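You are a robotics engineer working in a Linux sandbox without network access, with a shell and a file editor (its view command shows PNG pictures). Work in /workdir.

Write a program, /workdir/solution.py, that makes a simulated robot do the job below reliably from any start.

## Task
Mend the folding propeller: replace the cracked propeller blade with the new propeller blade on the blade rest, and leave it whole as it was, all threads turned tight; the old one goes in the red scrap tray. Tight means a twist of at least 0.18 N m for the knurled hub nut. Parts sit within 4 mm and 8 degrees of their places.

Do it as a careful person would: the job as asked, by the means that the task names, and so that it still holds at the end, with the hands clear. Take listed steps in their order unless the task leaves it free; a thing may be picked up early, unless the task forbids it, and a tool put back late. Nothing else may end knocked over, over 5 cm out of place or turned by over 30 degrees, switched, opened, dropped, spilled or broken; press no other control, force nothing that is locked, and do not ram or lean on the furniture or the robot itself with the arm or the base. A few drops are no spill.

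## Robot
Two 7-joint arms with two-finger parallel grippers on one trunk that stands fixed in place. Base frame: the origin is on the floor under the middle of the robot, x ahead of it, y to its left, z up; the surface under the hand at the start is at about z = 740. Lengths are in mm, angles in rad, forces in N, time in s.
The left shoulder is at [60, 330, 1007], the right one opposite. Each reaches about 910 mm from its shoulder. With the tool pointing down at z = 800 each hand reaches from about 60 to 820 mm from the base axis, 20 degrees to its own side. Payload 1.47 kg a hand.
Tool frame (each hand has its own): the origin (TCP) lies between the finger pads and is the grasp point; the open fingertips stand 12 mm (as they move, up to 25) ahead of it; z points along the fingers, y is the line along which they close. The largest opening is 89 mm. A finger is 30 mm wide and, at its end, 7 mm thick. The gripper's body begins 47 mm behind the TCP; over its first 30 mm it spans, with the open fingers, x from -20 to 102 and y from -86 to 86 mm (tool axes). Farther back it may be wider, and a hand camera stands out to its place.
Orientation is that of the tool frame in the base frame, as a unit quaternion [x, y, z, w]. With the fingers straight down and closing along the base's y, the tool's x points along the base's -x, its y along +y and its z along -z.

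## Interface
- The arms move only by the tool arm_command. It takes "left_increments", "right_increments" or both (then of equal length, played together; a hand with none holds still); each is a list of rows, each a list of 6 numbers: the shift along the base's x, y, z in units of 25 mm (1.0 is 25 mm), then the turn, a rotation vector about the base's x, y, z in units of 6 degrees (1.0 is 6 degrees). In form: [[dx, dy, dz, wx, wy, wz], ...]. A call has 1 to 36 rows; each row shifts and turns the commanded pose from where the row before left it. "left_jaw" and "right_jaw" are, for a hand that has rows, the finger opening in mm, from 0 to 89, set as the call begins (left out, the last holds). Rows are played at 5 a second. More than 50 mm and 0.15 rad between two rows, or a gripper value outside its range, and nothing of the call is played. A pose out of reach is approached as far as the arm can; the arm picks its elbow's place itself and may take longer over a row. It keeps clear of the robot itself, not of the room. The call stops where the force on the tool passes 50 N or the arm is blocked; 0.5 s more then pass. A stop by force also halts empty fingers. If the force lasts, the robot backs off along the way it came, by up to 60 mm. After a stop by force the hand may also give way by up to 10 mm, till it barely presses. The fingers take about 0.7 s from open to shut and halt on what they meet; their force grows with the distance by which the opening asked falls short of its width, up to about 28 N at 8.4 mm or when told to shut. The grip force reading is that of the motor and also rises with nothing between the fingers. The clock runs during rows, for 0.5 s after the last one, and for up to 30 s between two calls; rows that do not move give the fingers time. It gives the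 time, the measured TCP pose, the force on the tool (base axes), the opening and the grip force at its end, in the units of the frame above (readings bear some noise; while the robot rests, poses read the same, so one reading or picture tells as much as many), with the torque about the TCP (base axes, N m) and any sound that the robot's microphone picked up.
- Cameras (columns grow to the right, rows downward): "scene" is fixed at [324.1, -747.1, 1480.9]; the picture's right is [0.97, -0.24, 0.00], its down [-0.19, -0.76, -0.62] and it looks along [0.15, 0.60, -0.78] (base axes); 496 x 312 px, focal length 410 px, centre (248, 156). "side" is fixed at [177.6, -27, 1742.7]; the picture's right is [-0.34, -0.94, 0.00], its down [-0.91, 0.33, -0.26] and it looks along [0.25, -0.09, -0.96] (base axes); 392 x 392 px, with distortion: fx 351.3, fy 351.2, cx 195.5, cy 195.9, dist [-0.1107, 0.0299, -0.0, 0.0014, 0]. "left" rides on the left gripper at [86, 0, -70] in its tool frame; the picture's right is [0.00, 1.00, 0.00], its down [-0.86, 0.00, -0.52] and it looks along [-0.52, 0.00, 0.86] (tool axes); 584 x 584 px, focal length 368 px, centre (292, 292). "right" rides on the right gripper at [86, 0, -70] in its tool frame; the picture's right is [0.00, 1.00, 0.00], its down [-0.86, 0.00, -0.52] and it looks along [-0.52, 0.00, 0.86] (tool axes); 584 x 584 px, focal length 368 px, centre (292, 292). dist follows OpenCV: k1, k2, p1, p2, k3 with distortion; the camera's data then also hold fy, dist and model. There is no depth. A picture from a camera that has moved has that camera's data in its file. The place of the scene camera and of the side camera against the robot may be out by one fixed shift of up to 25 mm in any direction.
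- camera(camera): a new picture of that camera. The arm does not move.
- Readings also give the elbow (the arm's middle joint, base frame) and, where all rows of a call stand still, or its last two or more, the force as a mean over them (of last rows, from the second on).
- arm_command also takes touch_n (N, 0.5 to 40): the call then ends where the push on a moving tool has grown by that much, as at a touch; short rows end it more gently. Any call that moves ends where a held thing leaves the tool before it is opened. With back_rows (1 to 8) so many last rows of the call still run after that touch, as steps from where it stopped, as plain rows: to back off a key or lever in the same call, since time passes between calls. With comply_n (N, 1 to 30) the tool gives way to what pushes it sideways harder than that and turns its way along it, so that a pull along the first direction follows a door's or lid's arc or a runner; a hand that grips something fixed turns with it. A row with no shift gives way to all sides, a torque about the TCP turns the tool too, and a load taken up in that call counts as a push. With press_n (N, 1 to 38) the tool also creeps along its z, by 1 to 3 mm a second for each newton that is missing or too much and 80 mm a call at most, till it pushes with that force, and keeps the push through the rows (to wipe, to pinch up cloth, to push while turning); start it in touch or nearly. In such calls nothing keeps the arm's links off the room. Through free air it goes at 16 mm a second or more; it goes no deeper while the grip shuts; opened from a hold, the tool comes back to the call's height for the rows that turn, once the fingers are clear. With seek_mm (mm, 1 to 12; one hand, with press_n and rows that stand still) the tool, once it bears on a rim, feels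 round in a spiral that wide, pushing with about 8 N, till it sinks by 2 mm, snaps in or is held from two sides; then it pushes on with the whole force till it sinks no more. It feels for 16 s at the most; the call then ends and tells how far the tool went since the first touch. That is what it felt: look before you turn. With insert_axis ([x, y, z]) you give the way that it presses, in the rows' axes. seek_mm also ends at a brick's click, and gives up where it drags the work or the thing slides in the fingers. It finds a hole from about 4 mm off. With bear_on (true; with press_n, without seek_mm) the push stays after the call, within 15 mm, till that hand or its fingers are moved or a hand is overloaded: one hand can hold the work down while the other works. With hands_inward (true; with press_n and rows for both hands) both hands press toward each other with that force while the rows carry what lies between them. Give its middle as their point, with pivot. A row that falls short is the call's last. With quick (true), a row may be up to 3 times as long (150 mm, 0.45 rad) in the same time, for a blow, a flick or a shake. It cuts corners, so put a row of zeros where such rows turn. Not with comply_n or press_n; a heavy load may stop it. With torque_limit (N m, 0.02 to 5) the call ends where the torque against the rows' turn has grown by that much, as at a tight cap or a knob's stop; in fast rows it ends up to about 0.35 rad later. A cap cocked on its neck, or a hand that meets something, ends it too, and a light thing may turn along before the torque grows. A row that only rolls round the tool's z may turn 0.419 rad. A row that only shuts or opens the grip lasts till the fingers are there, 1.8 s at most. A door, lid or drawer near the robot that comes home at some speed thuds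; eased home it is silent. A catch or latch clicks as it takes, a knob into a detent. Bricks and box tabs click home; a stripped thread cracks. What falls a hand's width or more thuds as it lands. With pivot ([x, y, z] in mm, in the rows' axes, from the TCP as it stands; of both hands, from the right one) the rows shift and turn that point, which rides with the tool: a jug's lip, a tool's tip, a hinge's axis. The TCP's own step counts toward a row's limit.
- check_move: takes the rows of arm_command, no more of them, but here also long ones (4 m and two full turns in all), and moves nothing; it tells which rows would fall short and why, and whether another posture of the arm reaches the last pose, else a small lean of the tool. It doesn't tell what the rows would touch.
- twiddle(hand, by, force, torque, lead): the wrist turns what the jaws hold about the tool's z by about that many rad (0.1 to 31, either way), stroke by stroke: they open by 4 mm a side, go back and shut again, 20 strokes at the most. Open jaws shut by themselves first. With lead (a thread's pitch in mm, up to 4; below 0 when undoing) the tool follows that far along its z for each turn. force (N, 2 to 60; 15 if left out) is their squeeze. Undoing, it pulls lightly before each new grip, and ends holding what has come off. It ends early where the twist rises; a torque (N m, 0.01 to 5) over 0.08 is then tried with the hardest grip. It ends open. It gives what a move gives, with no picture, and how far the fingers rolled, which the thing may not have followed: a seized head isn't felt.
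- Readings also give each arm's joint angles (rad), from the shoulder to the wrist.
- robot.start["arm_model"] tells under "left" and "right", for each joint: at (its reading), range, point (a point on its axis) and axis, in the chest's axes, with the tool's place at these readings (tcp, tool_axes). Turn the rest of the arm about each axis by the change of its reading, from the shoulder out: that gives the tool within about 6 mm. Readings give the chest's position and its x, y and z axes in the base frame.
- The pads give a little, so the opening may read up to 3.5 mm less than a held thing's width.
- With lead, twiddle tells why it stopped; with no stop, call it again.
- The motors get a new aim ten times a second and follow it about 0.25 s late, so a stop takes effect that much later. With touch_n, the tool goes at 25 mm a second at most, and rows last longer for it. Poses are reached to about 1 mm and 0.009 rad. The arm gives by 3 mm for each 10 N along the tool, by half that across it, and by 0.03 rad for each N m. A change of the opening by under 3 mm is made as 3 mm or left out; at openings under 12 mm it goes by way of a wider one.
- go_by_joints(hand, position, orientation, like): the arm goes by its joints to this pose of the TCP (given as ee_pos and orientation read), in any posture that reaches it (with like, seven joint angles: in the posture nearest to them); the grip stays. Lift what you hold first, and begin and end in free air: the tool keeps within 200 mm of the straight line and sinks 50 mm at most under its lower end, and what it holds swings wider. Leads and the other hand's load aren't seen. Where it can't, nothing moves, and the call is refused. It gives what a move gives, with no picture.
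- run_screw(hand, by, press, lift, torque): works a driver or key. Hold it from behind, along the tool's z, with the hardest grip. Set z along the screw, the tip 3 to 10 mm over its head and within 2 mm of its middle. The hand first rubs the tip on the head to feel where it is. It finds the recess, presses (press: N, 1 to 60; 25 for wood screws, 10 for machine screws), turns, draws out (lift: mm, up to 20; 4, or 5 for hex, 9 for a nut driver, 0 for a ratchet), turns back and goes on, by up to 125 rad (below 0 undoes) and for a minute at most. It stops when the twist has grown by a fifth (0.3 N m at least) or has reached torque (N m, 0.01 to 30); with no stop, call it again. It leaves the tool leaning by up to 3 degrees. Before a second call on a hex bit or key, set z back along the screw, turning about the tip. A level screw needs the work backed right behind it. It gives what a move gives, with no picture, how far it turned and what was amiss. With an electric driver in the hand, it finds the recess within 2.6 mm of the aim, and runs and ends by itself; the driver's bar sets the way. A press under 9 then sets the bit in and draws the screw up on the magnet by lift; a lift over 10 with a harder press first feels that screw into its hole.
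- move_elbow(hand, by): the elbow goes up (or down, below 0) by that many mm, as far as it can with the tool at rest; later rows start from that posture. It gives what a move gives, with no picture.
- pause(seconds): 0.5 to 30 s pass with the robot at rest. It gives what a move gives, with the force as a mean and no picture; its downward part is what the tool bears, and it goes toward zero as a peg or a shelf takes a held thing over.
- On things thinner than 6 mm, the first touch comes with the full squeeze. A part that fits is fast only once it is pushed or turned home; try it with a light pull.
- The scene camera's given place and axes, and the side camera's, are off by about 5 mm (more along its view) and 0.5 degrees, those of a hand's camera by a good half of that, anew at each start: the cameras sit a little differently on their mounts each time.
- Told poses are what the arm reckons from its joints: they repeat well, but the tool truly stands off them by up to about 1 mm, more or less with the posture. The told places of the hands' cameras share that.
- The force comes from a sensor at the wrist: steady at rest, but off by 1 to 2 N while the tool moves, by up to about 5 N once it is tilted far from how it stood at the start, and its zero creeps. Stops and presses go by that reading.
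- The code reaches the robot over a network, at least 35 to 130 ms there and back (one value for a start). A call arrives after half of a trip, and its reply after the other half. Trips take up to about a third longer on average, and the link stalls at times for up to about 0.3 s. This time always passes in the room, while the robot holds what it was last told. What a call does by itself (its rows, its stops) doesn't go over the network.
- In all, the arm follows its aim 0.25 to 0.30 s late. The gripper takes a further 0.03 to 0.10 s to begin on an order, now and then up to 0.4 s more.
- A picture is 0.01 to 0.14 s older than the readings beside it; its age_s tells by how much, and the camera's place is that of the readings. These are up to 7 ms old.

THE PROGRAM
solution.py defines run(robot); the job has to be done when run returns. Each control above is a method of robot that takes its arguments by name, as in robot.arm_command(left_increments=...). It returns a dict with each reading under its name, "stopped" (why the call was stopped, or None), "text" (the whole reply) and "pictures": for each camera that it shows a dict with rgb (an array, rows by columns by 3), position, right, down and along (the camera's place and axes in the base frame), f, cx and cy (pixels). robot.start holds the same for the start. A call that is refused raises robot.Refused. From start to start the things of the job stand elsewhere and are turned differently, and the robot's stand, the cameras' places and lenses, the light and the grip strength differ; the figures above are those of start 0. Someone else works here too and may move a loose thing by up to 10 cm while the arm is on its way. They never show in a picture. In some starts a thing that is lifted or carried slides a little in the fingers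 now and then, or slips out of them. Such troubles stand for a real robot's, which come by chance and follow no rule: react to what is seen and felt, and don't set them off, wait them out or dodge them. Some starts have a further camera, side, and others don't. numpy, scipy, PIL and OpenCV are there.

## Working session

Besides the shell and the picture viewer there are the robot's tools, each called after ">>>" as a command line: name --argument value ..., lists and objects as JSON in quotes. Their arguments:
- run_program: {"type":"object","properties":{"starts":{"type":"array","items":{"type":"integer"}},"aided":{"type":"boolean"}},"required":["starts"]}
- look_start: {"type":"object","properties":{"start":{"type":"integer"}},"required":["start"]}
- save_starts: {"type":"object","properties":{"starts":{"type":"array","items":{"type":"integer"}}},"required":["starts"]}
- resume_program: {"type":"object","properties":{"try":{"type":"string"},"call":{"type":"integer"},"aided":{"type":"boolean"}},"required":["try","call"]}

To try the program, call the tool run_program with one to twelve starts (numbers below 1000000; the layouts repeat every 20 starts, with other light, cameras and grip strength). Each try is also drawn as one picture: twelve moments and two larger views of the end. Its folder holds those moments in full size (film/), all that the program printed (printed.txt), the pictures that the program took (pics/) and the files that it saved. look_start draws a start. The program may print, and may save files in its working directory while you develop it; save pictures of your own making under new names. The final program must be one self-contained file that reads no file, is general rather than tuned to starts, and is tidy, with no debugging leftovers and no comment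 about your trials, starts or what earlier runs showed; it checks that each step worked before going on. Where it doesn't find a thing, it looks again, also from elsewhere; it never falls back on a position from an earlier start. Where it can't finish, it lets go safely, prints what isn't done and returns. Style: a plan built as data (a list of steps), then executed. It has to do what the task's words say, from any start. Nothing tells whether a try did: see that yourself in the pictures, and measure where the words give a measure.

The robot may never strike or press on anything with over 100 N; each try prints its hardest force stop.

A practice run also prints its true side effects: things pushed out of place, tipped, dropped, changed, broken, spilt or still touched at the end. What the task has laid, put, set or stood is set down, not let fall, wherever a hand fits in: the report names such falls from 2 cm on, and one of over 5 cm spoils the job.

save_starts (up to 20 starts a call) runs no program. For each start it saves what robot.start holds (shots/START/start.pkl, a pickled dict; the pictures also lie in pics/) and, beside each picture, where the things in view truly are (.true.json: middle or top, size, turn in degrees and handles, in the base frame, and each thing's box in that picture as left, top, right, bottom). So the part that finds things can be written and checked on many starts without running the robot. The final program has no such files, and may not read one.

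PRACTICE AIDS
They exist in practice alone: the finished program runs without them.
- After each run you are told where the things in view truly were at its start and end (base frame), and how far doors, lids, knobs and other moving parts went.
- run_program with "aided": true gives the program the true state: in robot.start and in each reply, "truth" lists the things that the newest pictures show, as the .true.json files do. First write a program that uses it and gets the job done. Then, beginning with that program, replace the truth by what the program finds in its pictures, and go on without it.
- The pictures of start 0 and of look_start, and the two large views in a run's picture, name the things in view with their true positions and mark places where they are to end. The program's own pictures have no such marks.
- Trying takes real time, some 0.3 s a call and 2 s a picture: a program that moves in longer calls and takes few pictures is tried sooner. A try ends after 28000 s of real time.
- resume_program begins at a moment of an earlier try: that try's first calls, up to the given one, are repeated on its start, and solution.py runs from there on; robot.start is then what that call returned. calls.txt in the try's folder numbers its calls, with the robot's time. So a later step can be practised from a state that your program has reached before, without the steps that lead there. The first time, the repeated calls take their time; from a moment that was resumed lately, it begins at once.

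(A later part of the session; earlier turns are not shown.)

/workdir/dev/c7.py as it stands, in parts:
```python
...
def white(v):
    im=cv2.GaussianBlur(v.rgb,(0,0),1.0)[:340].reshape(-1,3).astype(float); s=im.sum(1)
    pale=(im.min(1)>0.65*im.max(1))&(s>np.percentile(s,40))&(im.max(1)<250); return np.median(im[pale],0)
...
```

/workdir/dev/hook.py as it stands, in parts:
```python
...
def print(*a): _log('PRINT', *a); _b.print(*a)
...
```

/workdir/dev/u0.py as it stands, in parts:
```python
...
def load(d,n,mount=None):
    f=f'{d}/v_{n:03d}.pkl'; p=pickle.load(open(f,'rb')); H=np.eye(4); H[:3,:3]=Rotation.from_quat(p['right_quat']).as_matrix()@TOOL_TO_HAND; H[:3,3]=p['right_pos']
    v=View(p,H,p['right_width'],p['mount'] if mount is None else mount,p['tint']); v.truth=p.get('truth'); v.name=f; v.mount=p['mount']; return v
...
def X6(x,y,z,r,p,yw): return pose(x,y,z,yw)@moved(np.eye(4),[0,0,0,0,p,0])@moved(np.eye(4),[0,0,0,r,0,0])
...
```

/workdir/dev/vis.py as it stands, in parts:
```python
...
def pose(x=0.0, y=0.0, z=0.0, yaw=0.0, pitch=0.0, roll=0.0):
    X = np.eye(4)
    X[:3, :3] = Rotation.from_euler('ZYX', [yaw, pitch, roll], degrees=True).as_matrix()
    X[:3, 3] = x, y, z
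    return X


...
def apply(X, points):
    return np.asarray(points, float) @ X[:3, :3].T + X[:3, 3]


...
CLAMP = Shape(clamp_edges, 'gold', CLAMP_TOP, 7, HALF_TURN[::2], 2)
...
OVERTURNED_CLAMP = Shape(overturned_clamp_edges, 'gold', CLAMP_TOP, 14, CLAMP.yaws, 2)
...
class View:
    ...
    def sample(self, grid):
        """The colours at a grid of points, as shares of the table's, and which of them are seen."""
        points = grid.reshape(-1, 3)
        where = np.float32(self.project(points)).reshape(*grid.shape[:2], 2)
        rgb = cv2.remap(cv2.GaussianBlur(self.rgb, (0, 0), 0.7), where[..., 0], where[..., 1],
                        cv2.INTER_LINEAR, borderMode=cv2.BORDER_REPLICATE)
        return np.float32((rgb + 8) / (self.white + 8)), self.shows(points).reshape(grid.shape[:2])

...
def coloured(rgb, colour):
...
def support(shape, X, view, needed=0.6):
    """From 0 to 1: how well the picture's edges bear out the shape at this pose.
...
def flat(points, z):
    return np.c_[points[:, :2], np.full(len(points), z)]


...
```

```bash
cd /workdir; cat dev/ctl.py | sed -n 481,900p
```

```text
                return True
        return False

    def find(self, part):
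        """Measure the part's place, searching for it if need be. Returns the form in which it lies."""
        def leads(views):
            found = [(score, form, X) for form in part.forms for X, score in self.sightings(form, views)]
            return [lead[1:] for lead in sorted(found, key=lambda lead: -lead[0])]

        known = [(form, form.place) for form in part.forms if form.place is not None]
        last = known[0][1] if known else self.arm.aim @ part.grip
        sighted = itertools.chain.from_iterable(map(leads, self.search(last)))
        for form, lead in itertools.chain(sighted, known) if part.missed else itertools.chain(known, sighted):
            if self.look_closely(form, lead if form.shape.yaws is FULL_TURN else turned_like(lead, yaw_of(last))):
                for other in set(part.forms) - {form}:
                    other.place = None
                return form
        raise Trouble(f'the {part.name} is nowhere to be seen')

    def measure_grip(self, part, view):
        """See how the part sits in the fingers. It may have slid, and a blade may have sagged."""
        fits = []
        for sag in (0, 12, 24, 36, 48) if part.shape is BLADE else (0,):
            guess = view.hand @ part.grip @ pose(pitch=sag)
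            fits.append(fit(part.shape, [view], guess, np.r_[3, 1, 3, part.swaying], 3, 0.45))
            if fits[-1][1] > 0.7:
                break
        X, score = max(fits, key=lambda f: f[1])
        if score < 0.5:
            raise Trouble(f'the {part.name} is not to be made out in the fingers')
        part.grip = inverse(view.hand) @ X

    def obstacles(self, but):
        """Points on top of all things whose places are known, but for one part."""
        tops = [part.tops() for part in self.parts if part is not but and part.place is not None]
        return np.concatenate(tops + [apply(self.stand, STAND_TOPS), apply(self.tray, TRAY_RIM)])

    # Where a part has got to

    def on_hub(self, place):
        return apart(place, self.stand) < 50 and place[2, 3] > TABLE + 50

    def on_axis(self, part, place):
        """Whether a part at this place sits upright on its own shaft or pin."""
        return self.on_hub(place) and apart(place, self.stand @ part.seat) < 3 and tilt_of(place) < 12

    def is_on(self, part):
        low = part.place[2, 3] < TABLE + part.seat[2, 3] + part.home
        snapped = self.arm.sounds.rfind('snap') > self.arm.sounds.rfind('pop')
        return self.on_axis(part, part.place) and low and (snapped or part is not self.cap)

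    def is_off(self, part):
        return part.place[2, 3] < TABLE + 4 and tilt_of(part.place) < 8

    def is_in_tray(self, part):
        x, y, z = apply(inverse(self.tray) @ part.place, flat(part.shape.plan, 0)).T
        return np.abs(x).max() < 118 and np.abs(y).max() < 48 and z.mean() < 20

    # Handling parts

    def reach_for(self, part):
        """Bring the open fingers down round the part."""
        grip = self.plan_grip(part, part.place)
        part.missed.append(part.hold)
        self.arm.travel(raised(grip, HOVER), part.opening)
        self.close_in(part, grip)

    def close_in(self, part, grip):
        if self.arm.feel(grip[2, 3], touch=8):
            if self.arm.aim[2, 3] > grip[2, 3] + 9:
                raise Trouble(f'the fingers met something over the {part.name}')
            self.arm.move(raised(self.arm.aim, 1.5))

    def check_hold(self, part, any_width=False):
        """Make sure that the shut fingers have the part between them."""
        if not (1 if any_width else part.hold.width - 9) < self.arm.opening < part.hold.width + 5:
            self.let_go(part)
            raise Trouble(f'the fingers did not close on the {part.name}')
        self.arm.held = part

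    def let_go(self, part):
        self.arm.held = None
        self.arm.set_opening(part.opening)

    def take(self, part):
        """Grip the part, lift it, and see how it sits in the fingers."""
        arm = self.arm
        self.reach_for(part)
        relative = inverse(arm.hand) @ part.place
        yaw, pitch, roll = Rotation.from_matrix(relative[:3, :3]).as_euler('ZYX', degrees=True)
        on_edge = abs(roll) > 45
        part.grip = pose(relative[0, 3], 0, relative[2, 3], *((0, 0) if part.is_round else (yaw, pitch)), 90 * on_edge)
        if part is self.nut and self.is_on(part):
            self.unscrew()
        else:
            arm.set_opening(0)
        self.check_hold(part, any_width=part.hold.spare or on_edge)
        if arm.feel(arm.aim[2, 3] + part.entry + 4, touch=30 if part is self.cap else 15, step=3):
            self.let_go(part)
            raise Trouble(f'the {part.name} is stuck')
        part.missed.clear()
        arm.rise(arm.carrying_height)
        if part in self.parts and not (part.hold.spare or on_edge):
            self.measure_grip(part, arm.look())

    def unscrew(self):
        """Get the nut off its thread and into the fingers. High up, it may be lying loose already."""
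        arm, nut = self.arm, self.nut
        if nut.place[2, 3] > TABLE + nut.seat[2, 3] + 4:
            arm.set_opening(0)
            if not arm.feel(arm.aim[2, 3] + 6, touch=5, step=2):
                return
        self.spin_nut(lambda stopped: arm.opening < nut.hold.width + 4, by=-25, lead=-1.0, force=20, torque=0.6)

    def spin_nut(self, finished, **how):
        """Turn the nut with the fingers, kept upright on the shaft, until finished says so."""
        arm, lowest = self.arm, self.stand @ raised(self.nut.seat, self.nut.hold.depth)
        for _ in range(6):
            if finished(arm.twiddle(**how)):
                return
            self.let_go(self.nut)
            arm.move(pose(*lowest[:2, 3], max(arm.aim[2, 3], lowest[2, 3]), yaw_of(arm.aim)))
        raise Trouble('the hub nut turns without getting anywhere')

    def lay(self, part, H, floor):
        """Lower the held part under the hand's pose H till it rests on the floor, and let go of it."""
        arm = self.arm
        arm.travel(at_height(H, floor + part.hang + 20))
        arm.feel(floor + fingertips(part.hold.width) - 8, touch=3, step=2)
        if arm.hand[2, 3] > floor + part.hang + 11:
            part.grip = raised(part.grip, -4)
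            raise Trouble(f'something lies where the {part.name} was to go, or it hangs lower than it seems')
        part.place = at_height(levelled(arm.hand @ part.grip), floor)
        self.let_go(part)

    def set_aside(self, part, leaning=False):
        """Lay the held part on bare table, near by and with room for the hand, also to lean if asked."""
        spots, boxes = self.table.grid[::3, ::3].reshape(-1, 3), part.held_boxes() + LANE * leaning
        low, high = np.concatenate([outline(box) for box in boxes if box[3] < 0]), outline(BODY)
        options, margin = [], 12 if leaning else 24
        for turn in range(-180, 180, 15 if leaning else 30):
            H = pose(yaw=yaw_of(self.stand) + turn)
            swing = abs(self.arm.turn_to(pose(*self.arm.aim[:3, 3]) @ H))
            room, headroom = (self.table.clearance(spots[:, None] + apply(H, p)).min(1) for p in (low, high))
            merit = (5 * np.minimum(room, 40) + 8 * np.minimum(headroom, 12)
                     - 0.2 * np.linalg.norm(spots[:, :2] - self.arm.aim[:2, 3], axis=1) - 0.1 * swing)
            options += [(merit[k], *spots[k], yaw_of(H)) for k in np.flatnonzero(room > margin / 2)]
        obstacles = np.vstack([self.obstacles(part)] + self.bad_spots)
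        for _, *spot in sorted(options, reverse=True):
            H = raised(pose(*spot), fingertips(part.hold.width))
            if (can_lean if leaning else workable)(H) and gap(H, boxes, obstacles) > margin:
                self.bad_spots.append([*spot[:2], TABLE + 30])      # in case this one is taken after all
                self.lay(part, H, TABLE)
                return self.bad_spots.clear()
        raise Trouble(f'there is no room on the table for the {part.name}')

    def turn_over(self, part, angles):
        """Lay the held part down; then, for each angle, grip it leaning back and set it down leaning over."""
        arm = self.arm
        self.set_aside(part, leaning=True)
        yaw = yaw_of(arm.aim)
        self.recover()
        if not self.look_closely(part, part.place):
            raise Trouble(f'the {part.name} does not stay where it is put')
        if part.shape is FALLEN_CAP and part.place[2, 0] > 0:       # its mouth is too far up for one turn
            angles = [25] + angles
        spot, part.place = pose(*part.place[:2, 3], TABLE, yaw), None
        middle = raised(spot, part.height / 2)
        back = spot @ pose(-8.5, 0, 1.5, pitch=-34) @ pose(15, 0, fingertips(part.hold.width))
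        arm.travel(raised(levelled(back), HOVER))
        for angle in angles:
            arm.move(raised(back, HOVER))
            self.close_in(part, back)
            arm.set_opening(0)
            self.check_hold(part)
            arm.rise(back[2, 3] + HOVER)
            arm.move(at_height(middle @ pose(pitch=angle) @ inverse(middle) @ back, TABLE + 70))
            arm.feel(TABLE + 10, touch=4, step=2)
            self.let_go(part)
            arm.rise(TABLE + 90)
        arm.move(raised(spot, 100))

    def tray_spot(self, part):
        """The hand's pose in the tray at which it and the held blade have most room."""
        places = [self.tray @ pose(0, y, TRAY_FLOOR, way + yaw) @ pose(x) for way in (0, 180)
                  for yaw in (-8, -4, 0, 4, 8) for x in (-88, -78, -68) for y in range(-16, 17, 4)]
        rim, obstacles, boxes = apply(self.tray, TRAY_RIM), self.obstacles(part), part.held_boxes()

        def merit(H):
            return (3 * min(gap(H, boxes, rim), 4) + min(gap(H, boxes, obstacles), 12)
                    - 0.02 * abs(self.arm.turn_to(H)) + 100 * workable(H))

        return max((place @ inverse(levelled(part.grip)) for place in places), key=merit)

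    def scrap(self, part):
        """Lay the held blade in the tray."""
        view = self.arm.look_from(at_height(self.tray_spot(part), CARRY))
        tray, score = fit(TRAY, [view], self.tray, [2, 2, 0, 0, 0, 1], rounds=0, needed=0.3)
        self.tray = tray if score > SEEN else self.locate('scrap tray', TRAY, yaw_of(tray))
        self.measure_grip(part, view)
        self.lay(part, self.tray_spot(part), TABLE + TRAY_FLOOR)

    def seat_for(self, part):
        """The held part's seat, turned so that the hand can get there."""
        if not part.sits_well:
            raise Trouble(f'the {part.name} has slid in the fingers')
        for turn in (0,) if part.shape is BLADE else (0, 180):
            seat = self.stand @ part.seat @ pose(yaw=turn)
            if workable(part.hand_for(seat)):
                return seat
        raise Trouble(f'the {part.name} cannot be put on the way it is held')

    def put_on(self, part):
        """Lower the held part gently on to its seat, trying all round it until it goes on."""
        arm = self.arm
        for poke in POKES:
            view = arm.look_from(at_height(part.hand_for(self.seat_for(part)), OVER_HUB))
            self.measure_grip(part, view)
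            self.check_stand(view)
            target = part.hand_for(self.seat_for(part) @ poke)
            z = target[2, 3]
            arm.travel(at_height(target, OVER_HUB))
            if not arm.feel(z + part.entry + 4, touch=8):
                arm.feel(z - 4, part.touch, step=1.5)
            if arm.hand[2, 3] < z + part.home:
                part.place = self.stand @ part.seat
                for push in (18, 30) if part is self.cap else ():
                    if not self.is_on(part):
                        arm.feel(z - 10, push, step=1)
                return self.let_go(part)
        raise Trouble(f'the {part.name} does not go on')

    # The steps

    def get_ready(self):
        left = self.arm.pose_of('left')
        if self.arm.play(rows_between(left, LEFT_HAND_ASIDE, 35), side='left'):
            raise Trouble('the left arm did not get out of the way')
        self.arm.swing_to(LEFT_HAND_ASIDE, LEFT_SHOULDER_BACK, side='left')
        self.arm.swing_to(OVERVIEWS[1], ELBOW_UP)

    def measure_stand(self):
        """Find the stand, then measure its place together with the camera's, and see which blade is cracked."""
        arm = self.arm
        arm.mount = np.zeros(6)
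        self.overviews = [arm.glance_from(vantage) for vantage in OVERVIEWS]
        guess = self.locate('motor stand', WHOLE_STAND, -90, self.overviews)
        views = [arm.glance_from(guess @ vantage) for vantage in STAND_VIEWS]
        far = [view for view in views if view.hand[2, 3] > 960]
        delta = np.zeros(12)
        for some, reach in ((far, 16), (views, 10), (views + self.overviews, 4)):
            delta = adjust(WHOLE_STAND, some, guess, [5, 5, 0, 0, 0, 3, 3, 3, 3, 0.25, 0.25, 0.25], delta, reach)
        stand, arm.mount = moved(guess, delta[:6]), delta[6:]
        views, self.overviews = ([view.remounted(arm.mount) for view in some] for some in (views, self.overviews))
        if np.mean([support(WHOLE_STAND, stand, view) for view in views]) < 0.55:
            raise Trouble('the views of the stand do not agree')
        sides = [stand, stand @ pose(yaw=180)]
        red = [np.mean([view.share('red', apply(X @ self.old.seat, BAND)) for view in views]) for X in sides]
        if abs(red[0] - red[1]) < 0.2:
            raise Trouble('it is not clear which blade is cracked')
        self.stand = sides[np.argmax(red)]
        for part in self.parts:
            part.place = None if part is self.new else self.stand @ part.seat

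    def survey(self):
        """Map the bare table, and find the tray and the new blade."""
        self.table = TableMap(self.overviews)
        self.tray = self.locate('scrap tray', TRAY, -90, self.overviews[::-1])
        leads = [lead for view in self.overviews for lead in self.sightings(self.new, [view])]
        self.new.place, _ = max(leads, key=lambda lead: lead[1], default=(None, 0))
        self.find(self.new)

    def bring(self, part, deliver, arrived):
        """Take the part from wherever it is and deliver it, until it is seen to have arrived."""
        for _ in range(6):
            form = self.find(part)
            if form is part and arrived(part):
                return
            self.take(form)
            if form is not part and not form.hold.spare:
                self.turn_over(form, [110])
            else:
                (deliver if form.sits_well else self.set_aside)(form)
        raise Trouble(f'the {part.name} does not stay where it is put')

    def fold(self, part, angle):
        """Turn a blade on its pin till it stands at this angle from straight out."""
        for _ in range(4):
            self.bring(part, self.put_on, self.is_on)
            goal = self.stand @ part.seat @ pose(yaw=angle)
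            error = wrap(yaw_of(part.place) - yaw_of(goal))
            if abs(error) < 2:
                return
            self.reach_for(part)
            self.arm.set_opening(0)
            grip = inverse(self.arm.hand) @ part.place
            try:
                self.arm.move(self.arm.aim @ pose(yaw=-error))
            finally:
                part.place = self.arm.hand @ grip
                self.let_go(part)
            part.missed.clear()
        raise Trouble(f'the {part.name} does not stay as it is turned')

    def clear_tray(self):
        """Fold the other blade aside if it hangs where the hand has to go down into the tray."""
        H = self.tray_spot(self.old)
        if gap(H, self.old.held_boxes(), self.other.tops()) < 4:
            self.fold(self.other, -35 * np.sign(offset(self.stand @ self.other.seat, H)[1]))

    def start_thread(self, nut):
        """Put the nut on the end of its thread. If it slips past that, it is upside down."""
        for _ in range(3):
            self.bring(nut, self.put_on, self.is_on)
            if nut.place[2, 3] > TABLE + nut.seat[2, 3] + 3:
                return
            self.take(nut)
            self.turn_over(nut, [90, 75])
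        raise Trouble('the hub nut does not catch on its thread')

    def tighten(self, nut):
        self.bring(nut, self.put_on, self.is_on)
        self.reach_for(nut)
        self.spin_nut(lambda stopped: 'rose to the torque' in stopped, by=25, lead=1.0, force=15, torque=0.3)
        self.let_go(nut)
        nut.place, nut.missed = self.stand @ nut.seat, []
        self.find(nut)
        if np.abs(offset(self.stand @ nut.seat, nut.place)[:3]).max() > 2.5:
            raise Trouble('the hub nut is tight, but not down on the clamp')

    def recover(self):
        """Empty the hand, and bring the elbow up again if it has wandered off and cramps the arm."""
        if self.arm.held:
            self.set_aside(self.arm.held)
        if abs(self.arm.reading['right_joint angles'][2]) > 0.7:
            self.withdraw()
            self.arm.swing_to(OVERVIEWS[1], ELBOW_UP)

    def withdraw(self):
        if self.arm.held:
            self.set_aside(self.arm.held)
        self.arm.rise(CARRY)
        self.arm.move(within_reach(at_height(self.arm.aim, max(self.arm.aim[2, 3], 1000))), opening=89)


# ----------------------------------------------------------------------------------- plan

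Step = namedtuple('Step', 'words action arguments', defaults=[()])
ATTEMPTS = 8


def make_plan(job):
    aside, scrapped, on_hub = (job.set_aside, job.is_off), (job.scrap, job.is_in_tray), (job.put_on, job.is_on)
    return [
        Step('get the arms ready', job.get_ready),
        Step('find the propeller', job.measure_stand),
        Step('look the table over', job.survey),
        Step('pull off the spinner cap', job.bring, (job.cap, *aside)),
        Step('undo the hub nut', job.bring, (job.nut, *aside)),
        Step('lift off the blade clamp', job.bring, (job.clamp, *aside)),
        Step('make room over the scrap tray', job.clear_tray),
        Step('put the cracked blade in the scrap tray', job.bring, (job.old, *scrapped)),
        Step('put the new blade on its pin', job.bring, (job.new, *on_hub)),
        Step('set the new blade straight', job.fold, (job.new, 0)),
        Step('set the other blade straight', job.fold, (job.other, 0)),
        Step('put the blade clamp back', job.bring, (job.clamp, *on_hub)),
        Step('put the hub nut back', job.start_thread, (job.nut,)),
        Step('tighten the hub nut', job.tighten, (job.nut,)),
        Step('snap the spinner cap back on', job.bring, (job.cap, *on_hub)),
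        Step('take the hand clear', job.withdraw),
    ]


def carry_out(job, step):
    """Try a step, each time with an empty hand, until it works. Returns whether it did."""
    for attempt in range(ATTEMPTS):
        try:
            if attempt:
                job.recover()
            step.action(*step.arguments)
            return True
        except Trouble as trouble:
            print(f'While trying to {step.words}: {trouble}.')
    return False


def run(robot):
    job = Job(robot)
    plan = make_plan(job)
    for number, step in enumerate(plan):
        if not carry_out(job, step):
            carry_out(job, plan[-1])
            print('Not done: ' + '; '.join(left.words for left in plan[number:-1] or [step]) + '.')
            return
    print('The propeller is mended, and the cracked blade is in the scrap tray.')
```

```bash
cd /workdir; cat dev/u0.py; cat dev/hook.py | head -80; python dev/u0.py runs/037_start204 27 28 33
```

```text
import sys,pickle,glob,os,time; sys.path.insert(0,'dev')
exec(open('/workdir/dev/vis.py').read()+open('/workdir/dev/ctl.py').read())
np.set_printoptions(precision=2,suppress=True,linewidth=200)
def load(d,n,mount=None):
    f=f'{d}/v_{n:03d}.pkl'; p=pickle.load(open(f,'rb')); H=np.eye(4); H[:3,:3]=Rotation.from_quat(p['right_quat']).as_matrix()@TOOL_TO_HAND; H[:3,3]=p['right_pos']
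    v=View(p,H,p['right_width'],p['mount'] if mount is None else mount,p['tint']); v.truth=p.get('truth'); v.name=f; v.mount=p['mount']; return v
def e6(X): return np.r_[X[:3,3],Rotation.from_matrix(X[:3,:3]).as_euler('ZYX',degrees=True)[::-1]]
def X6(x,y,z,r,p,yw): return pose(x,y,z,yw)@moved(np.eye(4),[0,0,0,0,p,0])@moved(np.eye(4),[0,0,0,r,0,0])
def draw(v,shape,X,S=450,txt=''):
    m=match_edges(shape,X,v,2)
    if m is None: return cv2.resize(v.rgb[...,::-1].astype(np.uint8),(S,S))
    uv=v.project(apply(X,m[0][:,:3])); c=(uv.min(0)+uv.max(0))/2; r=(uv.max(0)-uv.min(0)).max()/2+12
    k=S/(2*r); M=np.array([[k,0,-k*(c[0]-r)],[0,k,-k*(c[1]-r)]])
    im=cv2.warpAffine(v.rgb[...,::-1].astype(np.uint8),M,(S,S),flags=cv2.INTER_CUBIC)
    for p,d,w in zip(uv,m[3],m[4]): cv2.circle(im,tuple(int(round(a)) for a in (M[:,:2]@p+M[:,2])),1,(0,255,0) if w>.3 and abs(d)<1 else (255,0,255),-1)
    cv2.putText(im,v.name[9:-4]+' '+txt,(2,14),0,0.45,(0,255,255),1); return im
def sheet(T,n,out='/tmp/m.png'):
    T=list(T)
    while len(T)%n: T.append(T[0]*0)
    cv2.imwrite(out,np.vstack([np.hstack(T[i:i+n]) for i in range(0,len(T),n)]))
def show(items,n=4,S=440):
    T=[]
    for d,k in items:
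        v=load(d,k); im=cv2.resize(v.rgb[...,::-1].astype(np.uint8),(S,S),interpolation=cv2.INTER_AREA); cv2.putText(im,v.name[9:-4],(2,14),0,0.5,(0,255,255),1); T.append(im)
    sheet(T,n)
if __name__=='__main__':
    d=glob.glob(f'runs/*{sys.argv[1]}')[-1] if not os.path.isdir(sys.argv[1]) else sys.argv[1]
    ks=[int(a) for a in sys.argv[2:]]; show([(d,k) for k in ks],min(4,len(ks)),584 if len(ks)<4 else 440)


# ---- development logging
import pickle as _pk, sys as _sys, time as _time, builtins as _b, traceback as _tb
_LOG = open('log.txt', 'w'); np.set_printoptions(precision=2, suppress=True, linewidth=200)
def _log(*a): _LOG.write(' '.join(str(x) for x in a) + '\n'); _LOG.flush()
def print(*a): _log('PRINT', *a); _b.print(*a)
def _e6(X): return np.r_[X[:3, 3], Rotation.from_matrix(X[:3, :3]).as_euler('ZYX', degrees=True)[::-1]].round(1)
_N = {id(v): k for k, v in list(globals().items()) if isinstance(v, Shape)}
_S = dict(n=0, pic=0, truth=None)
_call = Arm.call
def _c(self, control, **a):
    _S['n'] += 1; self.reading['stopped'] = None
    try: return _call(self, control, **a)
    finally:
        r = self.reading; f = _sys._getframe(1); names = []
        while f and f.f_code.co_name != 'carry_out':
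            if not f.f_code.co_name.startswith('_') and f.f_code.co_name != 'play': names.append(f.f_code.co_name)
            f = f.f_back
        known = ('t:', 'left_', 'right_', 'chest', 'left joints', 'right joints', 'stops so', 'stopped', 'truth')
        extra = ' | '.join(l for l in r['text'].split('\n') if l and not l.startswith(known))[:300] if control != 'camera' else ''
        _log(f"{_S['n']:3d} {'<'.join(names[:4]):44s} t={r['t']:.0f} {_e6(self.hand)} F={r['right_contact_force']} w={r['right_width']} j3={r['right_joint angles'][2]:.1f} j7={np.degrees(r['right_joint angles'][6]):.0f}", (r.get('stopped') or '')[:130], extra)
Arm.call = _c
_look = Arm.look
def _l(self):
    v = _look(self); _S['pic'] += 1; v.n = _S['pic']; p = dict(self.reading['pictures']['right'])
    p.update(truth=self.reading.get('truth'), right_pos=self.reading['right_ee_pos'], right_quat=self.reading['right_orientation'], right_width=self.opening, mount=self.mount, tint=self.tint)
    _S['truth'] = p['truth']
    _pk.dump(p, open(f'v_{v.n:03d}.pkl', 'wb')); _log('    PIC', v.n); return v
Arm.look = _l
_fit = fit
def fit(shape, views, guess, spread, rounds=1, needed=0.6):
    X, s = _fit(shape, views, guess, spread, rounds, needed); who = _sys._getframe(1); nm = who.f_code.co_name
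    _log(f'    FIT {_N[id(shape)]} {nm} pic{views[0].n} s={s:.2f} col={colour_share(shape, X, views[0]):.2f} X={_e6(X)} d={offset(guess, X).round(1)}'); return X, s
_mg = Job.measure_grip
def _m(self, part, view): _mg(self, part, view); _log('    GRIP', part.name, _e6(part.grip))
Job.measure_grip = _m
_co = carry_out
def carry_out(job, step):
    t = _time.process_time(); _log('==', step.words); ok = _co(job, step)
    _log('== done', ok, f'cpu {_time.process_time() - t:.1f}', *(('mount', job.arm.mount, 'stand', _e6(job.stand)) if 'find the prop' in step.words and ok else ())); return ok
_run = run
def run(robot):
    try: _run(robot)
    except Exception: _log(_tb.format_exc()); raise
```

View /tmp/m.png

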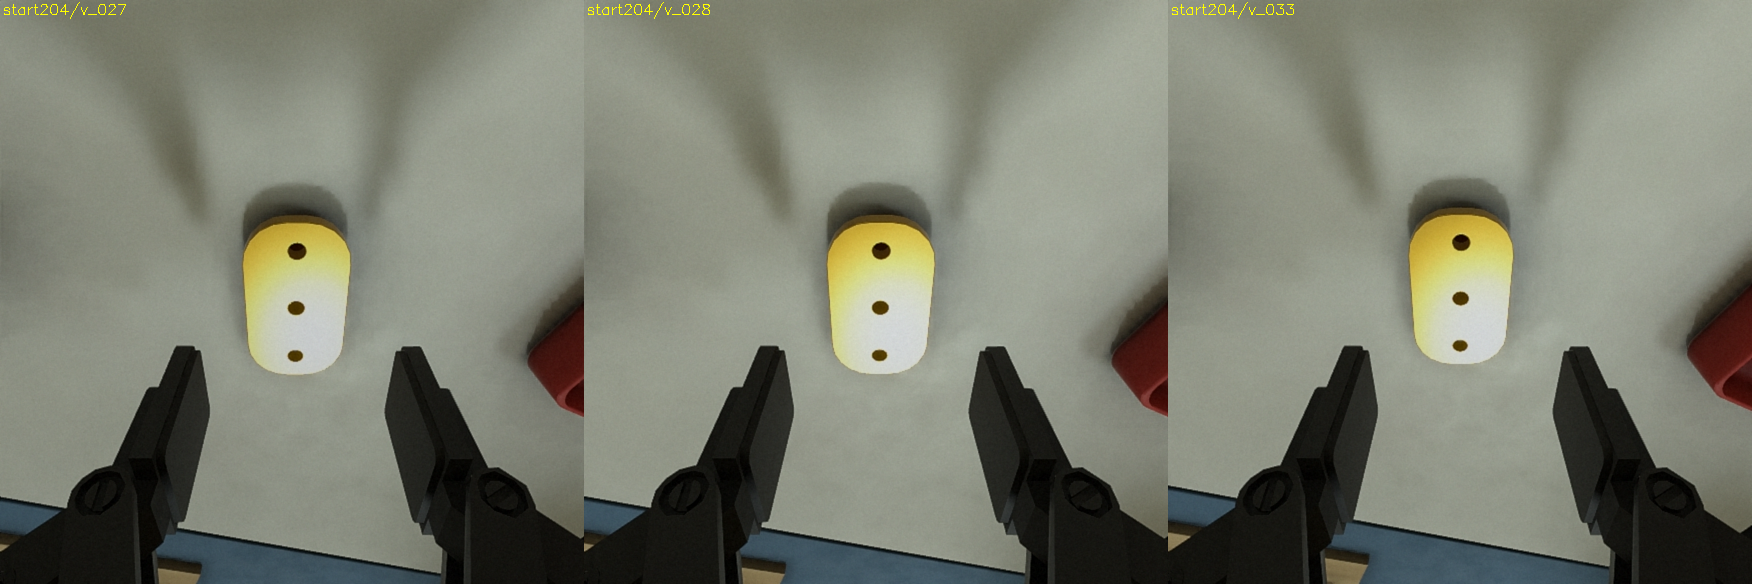

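```bash
cd /workdir; grep -n "look_closely" runs/037_start204/log.txt | grep CLAMP | cut -c1-170 | head -20; echo; grep -n "look_closely" runs/037_start202/log.txt | grep CLAMP | cut -c1-170 | head -20
```

```text
381:    FIT CLAMP look_closely pic21 s=0.85 col=0.97 X=[ 333.1 -205.   810.5    0.     0.3 -100.4] d=[-0.2  0.1  0.5  0.   0.3  0. ]
464:    FIT OVERTURNED_CLAMP look_closely pic25 s=0.89 col=1.00 X=[ 452.4 -162.6  739.     0.2   -0.5  -62. ] d=[ 5.9 -3.1  7.7 -1.8 -2.4 -0.8]
470:    FIT OVERTURNED_CLAMP look_closely pic26 s=0.88 col=0.64 X=[ 451.4 -161.4  738.7    0.3    0.5  -62.1] d=[-1.6 -0.3 -0.3  0.1  1.  -0.1]
487:    FIT OVERTURNED_CLAMP look_closely pic27 s=0.86 col=0.13 X=[470.1 158.1 738.4  -0.2  -0.8 109.5] d=[ 3.1  1.2 -1.6 -0.2 -0.8 -0.3]
492:    FIT OVERTURNED_CLAMP look_closely pic28 s=0.86 col=0.14 X=[470.1 158.  738.3  -0.1  -0.8 109.5] d=[ 3.   1.2 -1.7 -0.1 -0.8 -0.3]
544:    FIT OVERTURNED_CLAMP look_closely pic31 s=0.86 col=0.21 X=[470.2 158.3 738.3   0.1  -0.8 109.5] d=[ 1.7 -0.  -1.   0.4 -1.4 -0.1]
548:    FIT OVERTURNED_CLAMP look_closely pic32 s=0.86 col=0.23 X=[470.4 158.2 738.6  -0.2  -0.7 109.5] d=[ 1.6 -0.1 -0.6  0.1 -1.2 -0.1]
553:    FIT CLAMP look_closely pic33 s=0.68 col=0.27 X=[470.2 157.9 744.5  -0.4  -0.8 109.6] d=[ 1.4  0.1 -0.9  0.4 -0.  -0.1]
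557:    FIT CLAMP look_closely pic34 s=0.67 col=0.27 X=[470.2 158.1 744.4  -0.3  -0.8 109.6] d=[ 1.5  0.1 -1.   0.4 -0.  -0.1]
709:    FIT OVERTURNED_CLAMP look_closely pic39 s=0.85 col=0.28 X=[470.1 158.1 738.2  -0.1  -0.9 109.5] d=[-2.   1.4  1.9  0.4 -0.9  0.2]
713:    FIT OVERTURNED_CLAMP look_closely pic40 s=0.86 col=0.25 X=[470.3 158.2 738.3  -0.   -0.8 109.5] d=[ 0.   0.2  0.1  0.1 -1.2  0.5]
718:    FIT CLAMP look_closely pic41 s=0.66 col=0.30 X=[470.4 158.1 744.5  -0.3  -0.8 109.5] d=[-2.7  1.5  2.9  0.4 -0.6  0.1]
723:    FIT CLAMP look_closely pic42 s=0.66 col=0.27 X=[470.1 157.9 744.5   0.4  -0.5 109.5] d=[ 3.6 -1.3 -3.8 -0.6 -1.6  1.5]
775:    FIT OVERTURNED_CLAMP look_closely pic45 s=0.86 col=0.21 X=[470.2 158.3 738.6  -0.2  -0.8 109.6] d=[ 1.8  1.1  1.2  3.4 -1.7  0.2]
779:    FIT OVERTURNED_CLAMP look_closely pic46 s=0.86 col=0.21 X=[470.1 158.2 738.5  -0.1  -0.7 109.5] d=[ 1.7  1.2  1.1  3.4 -1.6  0.2]
784:    FIT CLAMP look_closely pic47 s=0.66 col=0.23 X=[470.4 158.  744.7  -1.8  -0.5 109.7] d=[ 1.4  0.8  1.4  3.6 -1.4  0.3]
788:    FIT CLAMP look_closely pic48 s=0.65 col=0.26 X=[470.2 158.1 744.7  -1.9  -0.6 109.6] d=[ 1.5  0.9  1.5  3.5 -1.5  0.3]
941:    FIT OVERTURNED_CLAMP look_closely pic55 s=0.86 col=0.19 X=[470.4 158.2 738.3  -0.1  -0.8 109.5] d=[ 3.1  0.9 -1.7 -0.1 -0.8 -0.3]
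993:    FIT OVERTURNED_CLAMP look_closely pic58 s=0.86 col=0.23 X=[470.1 158.2 738.5  -0.   -0.8 109.5] d=[ 1.5  0.2 -0.7  0.3 -1.5 -0.1]
997:    FIT OVERTURNED_CLAMP look_closely pic59 s=0.86 col=0.23 X=[470.1 158.1 738.3   0.1  -0.8 109.5] d=[ 1.5  0.2 -0.9  0.4 -1.5 -0.2]

764:    FIT CLAMP look_closely pic29 s=0.88 col=0.97 X=[ 344.4  -52.   810.3   -0.     0.  -105.7] d=[-0.1  0.1  0.3 -0.   0.  -0. ]
782:    FIT CLAMP look_closely pic31 s=0.92 col=0.99 X=[ 533.2   36.8  740.     0.    -0.2 -105.9] d=[ 0.3 -0.3  0.   0.  -0.2 -0.3]
1283:    FIT CLAMP look_closely pic57 s=0.92 col=1.00 X=[ 533.2   36.6  740.    -0.    -0.2 -105.8] d=[ 0.1 -0.  -0.  -0.  -0.   0. ]
1357:    FIT OVERTURNED_CLAMP look_closely pic61 s=0.39 col=0.16 X=[ 441.1  -11.7  747.7   -1.4   -1.7 -105.2] d=[-1.5 -0.9  3.3 -2.7  0.1 -1.8]
1363:    FIT OVERTURNED_CLAMP look_closely pic62 s=0.39 col=0.12 X=[ 445.1  -34.5  760.6   -0.4   -2.7 -103.9] d=[-0.6  2.4 -1.1  0.6  1.7  0.6]
1419:    FIT OVERTURNED_CLAMP look_closely pic65 s=0.79 col=0.13 X=[ 442.1    0.5  733.8    0.8   -0.6 -105.2] d=[-8.6 -1.7 -6.1 -0.5  0.5 -0.9]
1425:    FIT OVERTURNED_CLAMP look_closely pic66 s=0.41 col=0.03 X=[448.  -31.3 752.9   9.7  -8.1 -93.1] d=[-3.6  5.6 -7.7 12.3 -3.  11.2]
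1431:    FIT CLAMP look_closely pic67 s=0.42 col=0.62 X=[437.6 -22.3 743.2   1.   -3.  -94.4] d=[  4.3  -2.9 -11.9   0.6  -0.2   8.8]
1512:    FIT CLAMP look_closely pic70 s=0.85 col=0.23 X=[ 441.6    0.5  739.5   -0.3    0.  -105.8] d=[-0.4 -0.5 -0.3  1.   0.5 -0. ]
1516:    FIT CLAMP look_closely pic71 s=0.82 col=0.23 X=[ 441.6    0.5  739.4   -0.4   -0.  -105.8] d=[-0.4 -0.5 -0.4  0.9  0.5 -0. ]
1521:    FIT OVERTURNED_CLAMP look_closely pic72 s=0.79 col=0.23 X=[ 442.3    0.4  733.7    0.8   -0.6 -105.2] d=[-0.4  0.2  0.2  1.8  0.1  0.8]
1525:    FIT OVERTURNED_CLAMP look_closely pic73 s=0.78 col=0.21 X=[ 442.1    0.4  733.7    0.8   -0.5 -105.3] d=[-0.3 -0.   0.3  1.2  0.1  0.3]
1596:    FIT CLAMP look_closely pic76 s=0.84 col=0.23 X=[ 441.9    0.3  739.7    0.2   -0.1 -105.6] d=[-0.4 -1.1  0.9 -2.5  0.5  0.4]
1600:    FIT CLAMP look_closely pic77 s=0.85 col=0.17 X=[ 441.8    0.3  739.6    0.1   -0.1 -105.7] d=[-0.4 -1.2  0.9 -2.7  0.6  0.3]
1604:    FIT OVERTURNED_CLAMP look_closely pic78 s=0.77 col=0.17 X=[ 442.1    0.4  733.5    0.9   -0.6 -105.3] d=[-0.6 -1.5  1.  -3.3 -0.5  0.9]
1608:    FIT OVERTURNED_CLAMP look_closely pic79 s=0.78 col=0.22 X=[ 442.1    0.4  733.5    0.9   -0.6 -105.3] d=[-0.5 -1.5  0.9 -3.4 -0.5  0.8]
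1818:    FIT CLAMP look_closely pic90 s=0.85 col=0.13 X=[ 441.8    0.6  739.8   -0.2   -0.  -105.6] d=[-8.2 -1.7 -5.9  0.2  1.2 -1.2]
1823:    FIT OVERTURNED_CLAMP look_closely pic91 s=0.80 col=0.12 X=[ 442.3    0.7  734.     0.8   -0.6 -105.2] d=[-10.7  -1.8  -7.5   0.3   0.7  -1.4]
1829:    FIT OVERTURNED_CLAMP look_closely pic92 s=0.39 col=0.12 X=[ 444.6  -34.4  760.1   -0.4   -2.4 -104.4] d=[-0.5  2.5 -1.7  2.2  2.  -0.7]
1915:    FIT CLAMP look_closely pic95 s=0.82 col=0.26 X=[ 441.9    0.6  739.6   -0.5    0.1 -105.8] d=[-0.3 -0.3  0.   0.9  0.4 -0.1]
```

```bash
cd /workdir; cat > /tmp/t1.py <<'E'
exec(open('/workdir/dev/u0.py').read().split("if __name__")[0])
for d,n,sh,X in [('runs/037_start204',27,OVERTURNED_CLAMP,X6(470.1,158.1,738.4,-0.2,-0.8,109.5)),('runs/037_start202',70,CLAMP,X6(441.6,.5,739.5,0,0,-105.8)),('runs/037_start202',90,CLAMP,X6(441.8,.6,739.8,0,0,-105.6))]:
    v=load(d,n); m=sh.plan.mean(0); ins=np.concatenate([m+k*(sh.plan-m) for k in (.6,.8)])[::8]
    rgb,_=v.sample(apply(X,flat(ins,sh.level))[None]); rgb=rgb[0]; l=np.log(rgb[:,1]); print(v.white); print(np.c_[l,np.log(rgb[:,0])-l,np.log(rgb[:,2])-l].T)
E
python /tmp/t1.py; python dev/u0.py runs/037_start202 61 67 70
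```

```text
[148.15 152.   137.57]
[[ 0.27  0.28  0.29  0.3   0.26  0.28  0.28  0.27  0.27  0.28  0.3   0.18  0.17  0.28  0.27]
 [ 0.02  0.01  0.    0.01  0.04  0.01  0.01  0.01  0.01  0.01  0.01  0.1   0.13  0.01  0.01]
 [ 0.07  0.09  0.02 -0.33 -0.52 -0.29 -0.04  0.05  0.08  0.06 -0.32 -0.6  -0.73 -0.29 -0.11]]
[204.1  194.   173.79]
[[ 0.18 -1.34  0.25  0.25  0.24  0.24  0.23  0.2   0.09 -1.27  0.25  0.21  0.24  0.25  0.19]
 [ 0.02  0.52 -0.04 -0.03 -0.03 -0.03 -0.03  0.01  0.11  0.45 -0.04 -0.03 -0.04 -0.03  0.01]
 [-0.52 -1.7  -0.06 -0.2  -0.16 -0.01 -0.07 -0.48 -0.72 -1.54 -0.28 -0.35 -0.19 -0.02 -0.5 ]]
[203.05 193.   172.9 ]
[[ 0.24 -1.33  0.24  0.24  0.24  0.25  0.23  0.23  0.18 -1.22  0.23  0.19  0.24  0.24  0.24]
 [-0.03  0.51 -0.03 -0.02 -0.03 -0.03 -0.03 -0.03  0.03  0.42 -0.01  0.   -0.03 -0.03 -0.03]
 [-0.32 -1.74 -0.09 -0.33 -0.29 -0.03 -0.02 -0.29 -0.53 -1.65 -0.38 -0.42 -0.29 -0.01 -0.3 ]]
```

View /tmp/m.png

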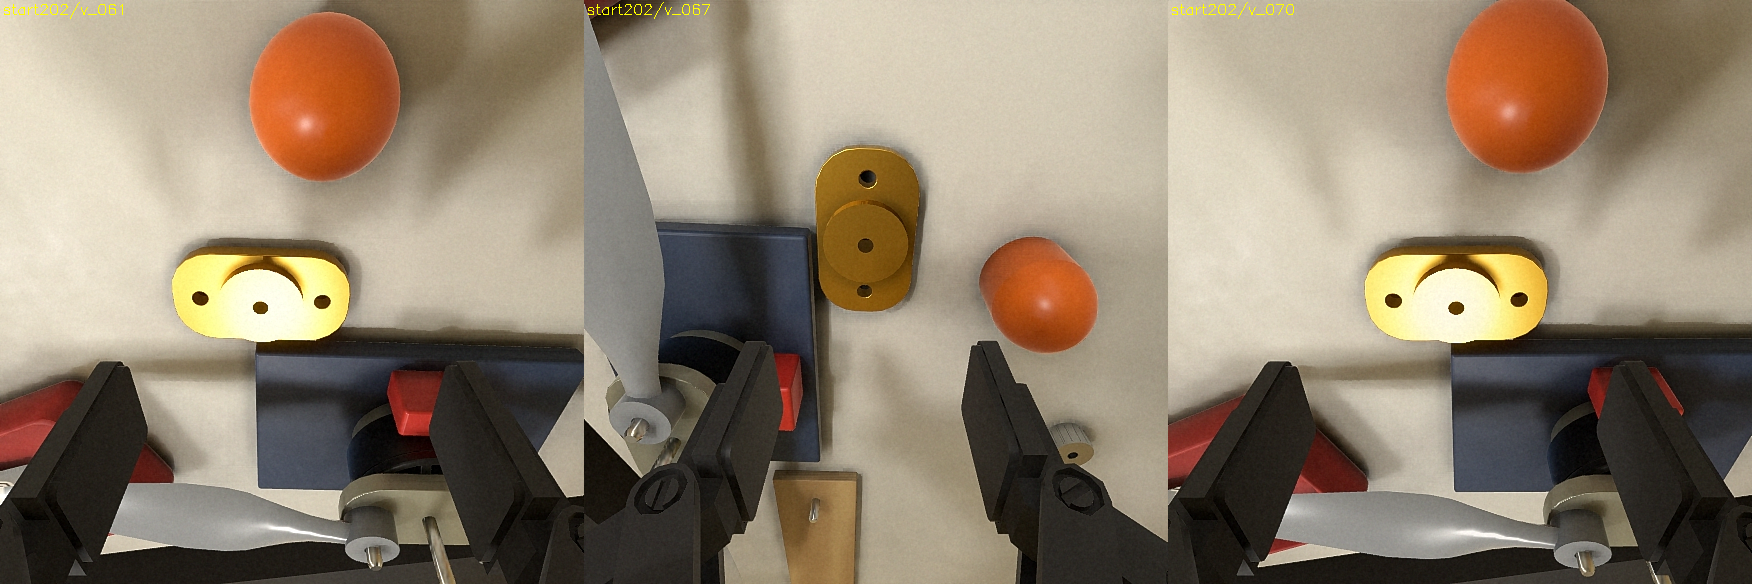

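```bash
cd /workdir; cat > /tmp/t2.py <<'E'
exec(open('/workdir/dev/u0.py').read().split("if __name__")[0])
import re
rows=[]
for f in sorted(glob.glob('runs/0[2-9]*/log.txt')):
    d=os.path.dirname(f)
    for l in open(f):
        m=re.match(r'\s+FIT (\w*CLAMP) look_closely pic(\d+) s=(\S+) col=(\S+) X=\[(.*?)\]',l)
        if not m or float(m[3])<0.6: continue
        try: v=load(d,int(m[2]))
        except Exception: continue
        X=X6(*map(float,m[5].split())); over=m[1]!='CLAMP'
        U=X@pose(z=6.2) if over else X
        su,so=support(CLAMP,U,v,.4),support(OVERTURNED_CLAMP,U@pose(z=-6.2),v,.4)
        sh=OVERTURNED_CLAMP if over else CLAMP
        mm=sh.plan.mean(0); ins=np.concatenate([mm+k*(sh.plan-mm) for k in (.6,.8)])
        rgb,seen=v.sample(apply(X,flat(ins,sh.level))[None]); g=coloured(rgb,'gold'); g2=g|(np.log(rgb[...,1])>0.1)
        rows.append((d,m[2],over,U[2,3],su,so,(g&seen).sum()/seen.sum(),(g2&seen).sum()/seen.sum(),v.white[1]))
print(len(rows))
a=np.array([r[2:] for r in rows],float)
diff=a[:,2]-a[:,3]
print('hist',np.histogram(diff,np.arange(-.35,.3,.025)))
for r,df in zip(rows,diff):
    if -0.13<df<0.0: print(r[0],r[1],np.round(r[2:],2))
print('gold',np.percentile(a[:,4],[0,1,2,5,10,50]),'gold2',np.percentile(a[:,5],[0,1,2,5,10,50]),'white',np.percentile(a[:,6],[0,5,50,95,100]))
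for r in rows:
    if r[7]<0.7: print(r[0],r[1],np.round(r[2:],2))
E
python /tmp/t2.py | cut -c1-200 | head -60
```

```text
559
hist (array([  0,   0,   2,  16,  36,  55,  27,   0,   0,   0,   0,   0,   0,   6,  30, 128, 118,  98,  43,   0,   0,   0,   0,   0,   0]), array([-0.35, -0.32, -0.3 , -0.27, -0.25, -0.22, -0.2 , -0.1
runs/024_start115 33 [  0.   739.5    0.8    0.82   0.82   0.99 147.  ]
runs/030_start8 49 [  0.   738.     0.81   0.81   0.6    0.97 161.  ]
runs/031_start14 49 [  1.   743.56   0.81   0.81   0.12   0.12 230.  ]
runs/031_start14 62 [  0.   739.     0.81   0.82   0.23   0.92 228.  ]
runs/031_start14 63 [  0.   739.2    0.8    0.81   0.18   0.18 240.  ]
runs/034_start12 46 [  0.   739.3    0.81   0.83   0.64   0.98 157.  ]
gold [0.09 0.12 0.13 0.18 0.22 0.97] gold2 [0.11 0.9  0.92 0.93 0.94 0.98] white [115.  137.9 170.  220.  256. ]
runs/031_start14 49 [  1.   743.56   0.81   0.81   0.12   0.12 230.  ]
runs/031_start14 51 [  0.   743.4    0.82   0.82   0.11   0.11 233.  ]
runs/031_start14 63 [  0.   739.2    0.8    0.81   0.18   0.18 240.  ]
```

```bash
cd /workdir; cat > /tmp/t3.py <<'E'
exec(open('/workdir/dev/u0.py').read().split("if __name__")[0])
import re
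rows=[]
for f in sorted(glob.glob('runs/0[2-9]*/log.txt')):
    d=os.path.dirname(f)
    for l in open(f):
        m=re.match(r'\s+FIT (\w*CLAMP) look_closely pic(\d+) s=(\S+) col=(\S+) X=\[(.*?)\]',l)
        if not m or float(m[3])<0.6 or float(m[4])>0.6: continue
        try: v=load(d,int(m[2]))
        except Exception: continue
        X=X6(*map(float,m[5].split())); over=m[1]!='CLAMP'
        sh=OVERTURNED_CLAMP if over else CLAMP
        mm=sh.plan.mean(0); ins=np.concatenate([mm+k*(sh.plan-mm) for k in (.6,.8)])
        rgb,seen=v.sample(apply(X,flat(ins,sh.level))[None]); g=coloured(rgb,'gold')
        l=np.log(rgb[...,1]); b=np.log(rgb[...,2])-l
        sh=lambda g:(g&seen).sum()/seen.sum()
        rows.append((d,m[2],sh(g),sh(g|(l>0.1)),sh(g|(l>-0.05)&(b<-0.15)),sh(g|(l>0.1)|(l>-0.05)&(b<-0.15)),sh(g|(l>0.03)),v.white[1]))
a=np.array([r[2:] for r in rows]); print(len(a)); print(np.percentile(a,[0,5,25,50],axis=0))
for r in rows:
    if r[3]<0.7: print(r[0],r[1],np.round(r[2:],2))
print(sorted(set(r[0] for r in rows if r[2]<0.3)))
E
python /tmp/t3.py | cut -c1-400 | head -30
```

```text
157
[[  0.09   0.11   0.43   0.55   0.92 141.  ]
 [  0.12   0.92   0.48   0.93   0.93 148.8 ]
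 [  0.2    0.94   0.53   0.96   0.95 160.  ]
 [  0.23   0.97   0.59   0.98   0.98 178.  ]]
runs/031_start14 49 [  0.12   0.12   0.55   0.55   0.99 230.  ]
runs/031_start14 51 [  0.11   0.11   0.56   0.56   0.97 233.  ]
runs/031_start14 63 [  0.18   0.18   0.61   0.61   0.96 240.  ]
['runs/028_start94', 'runs/031_start14', 'runs/037_start202', 'runs/037_start204']
```

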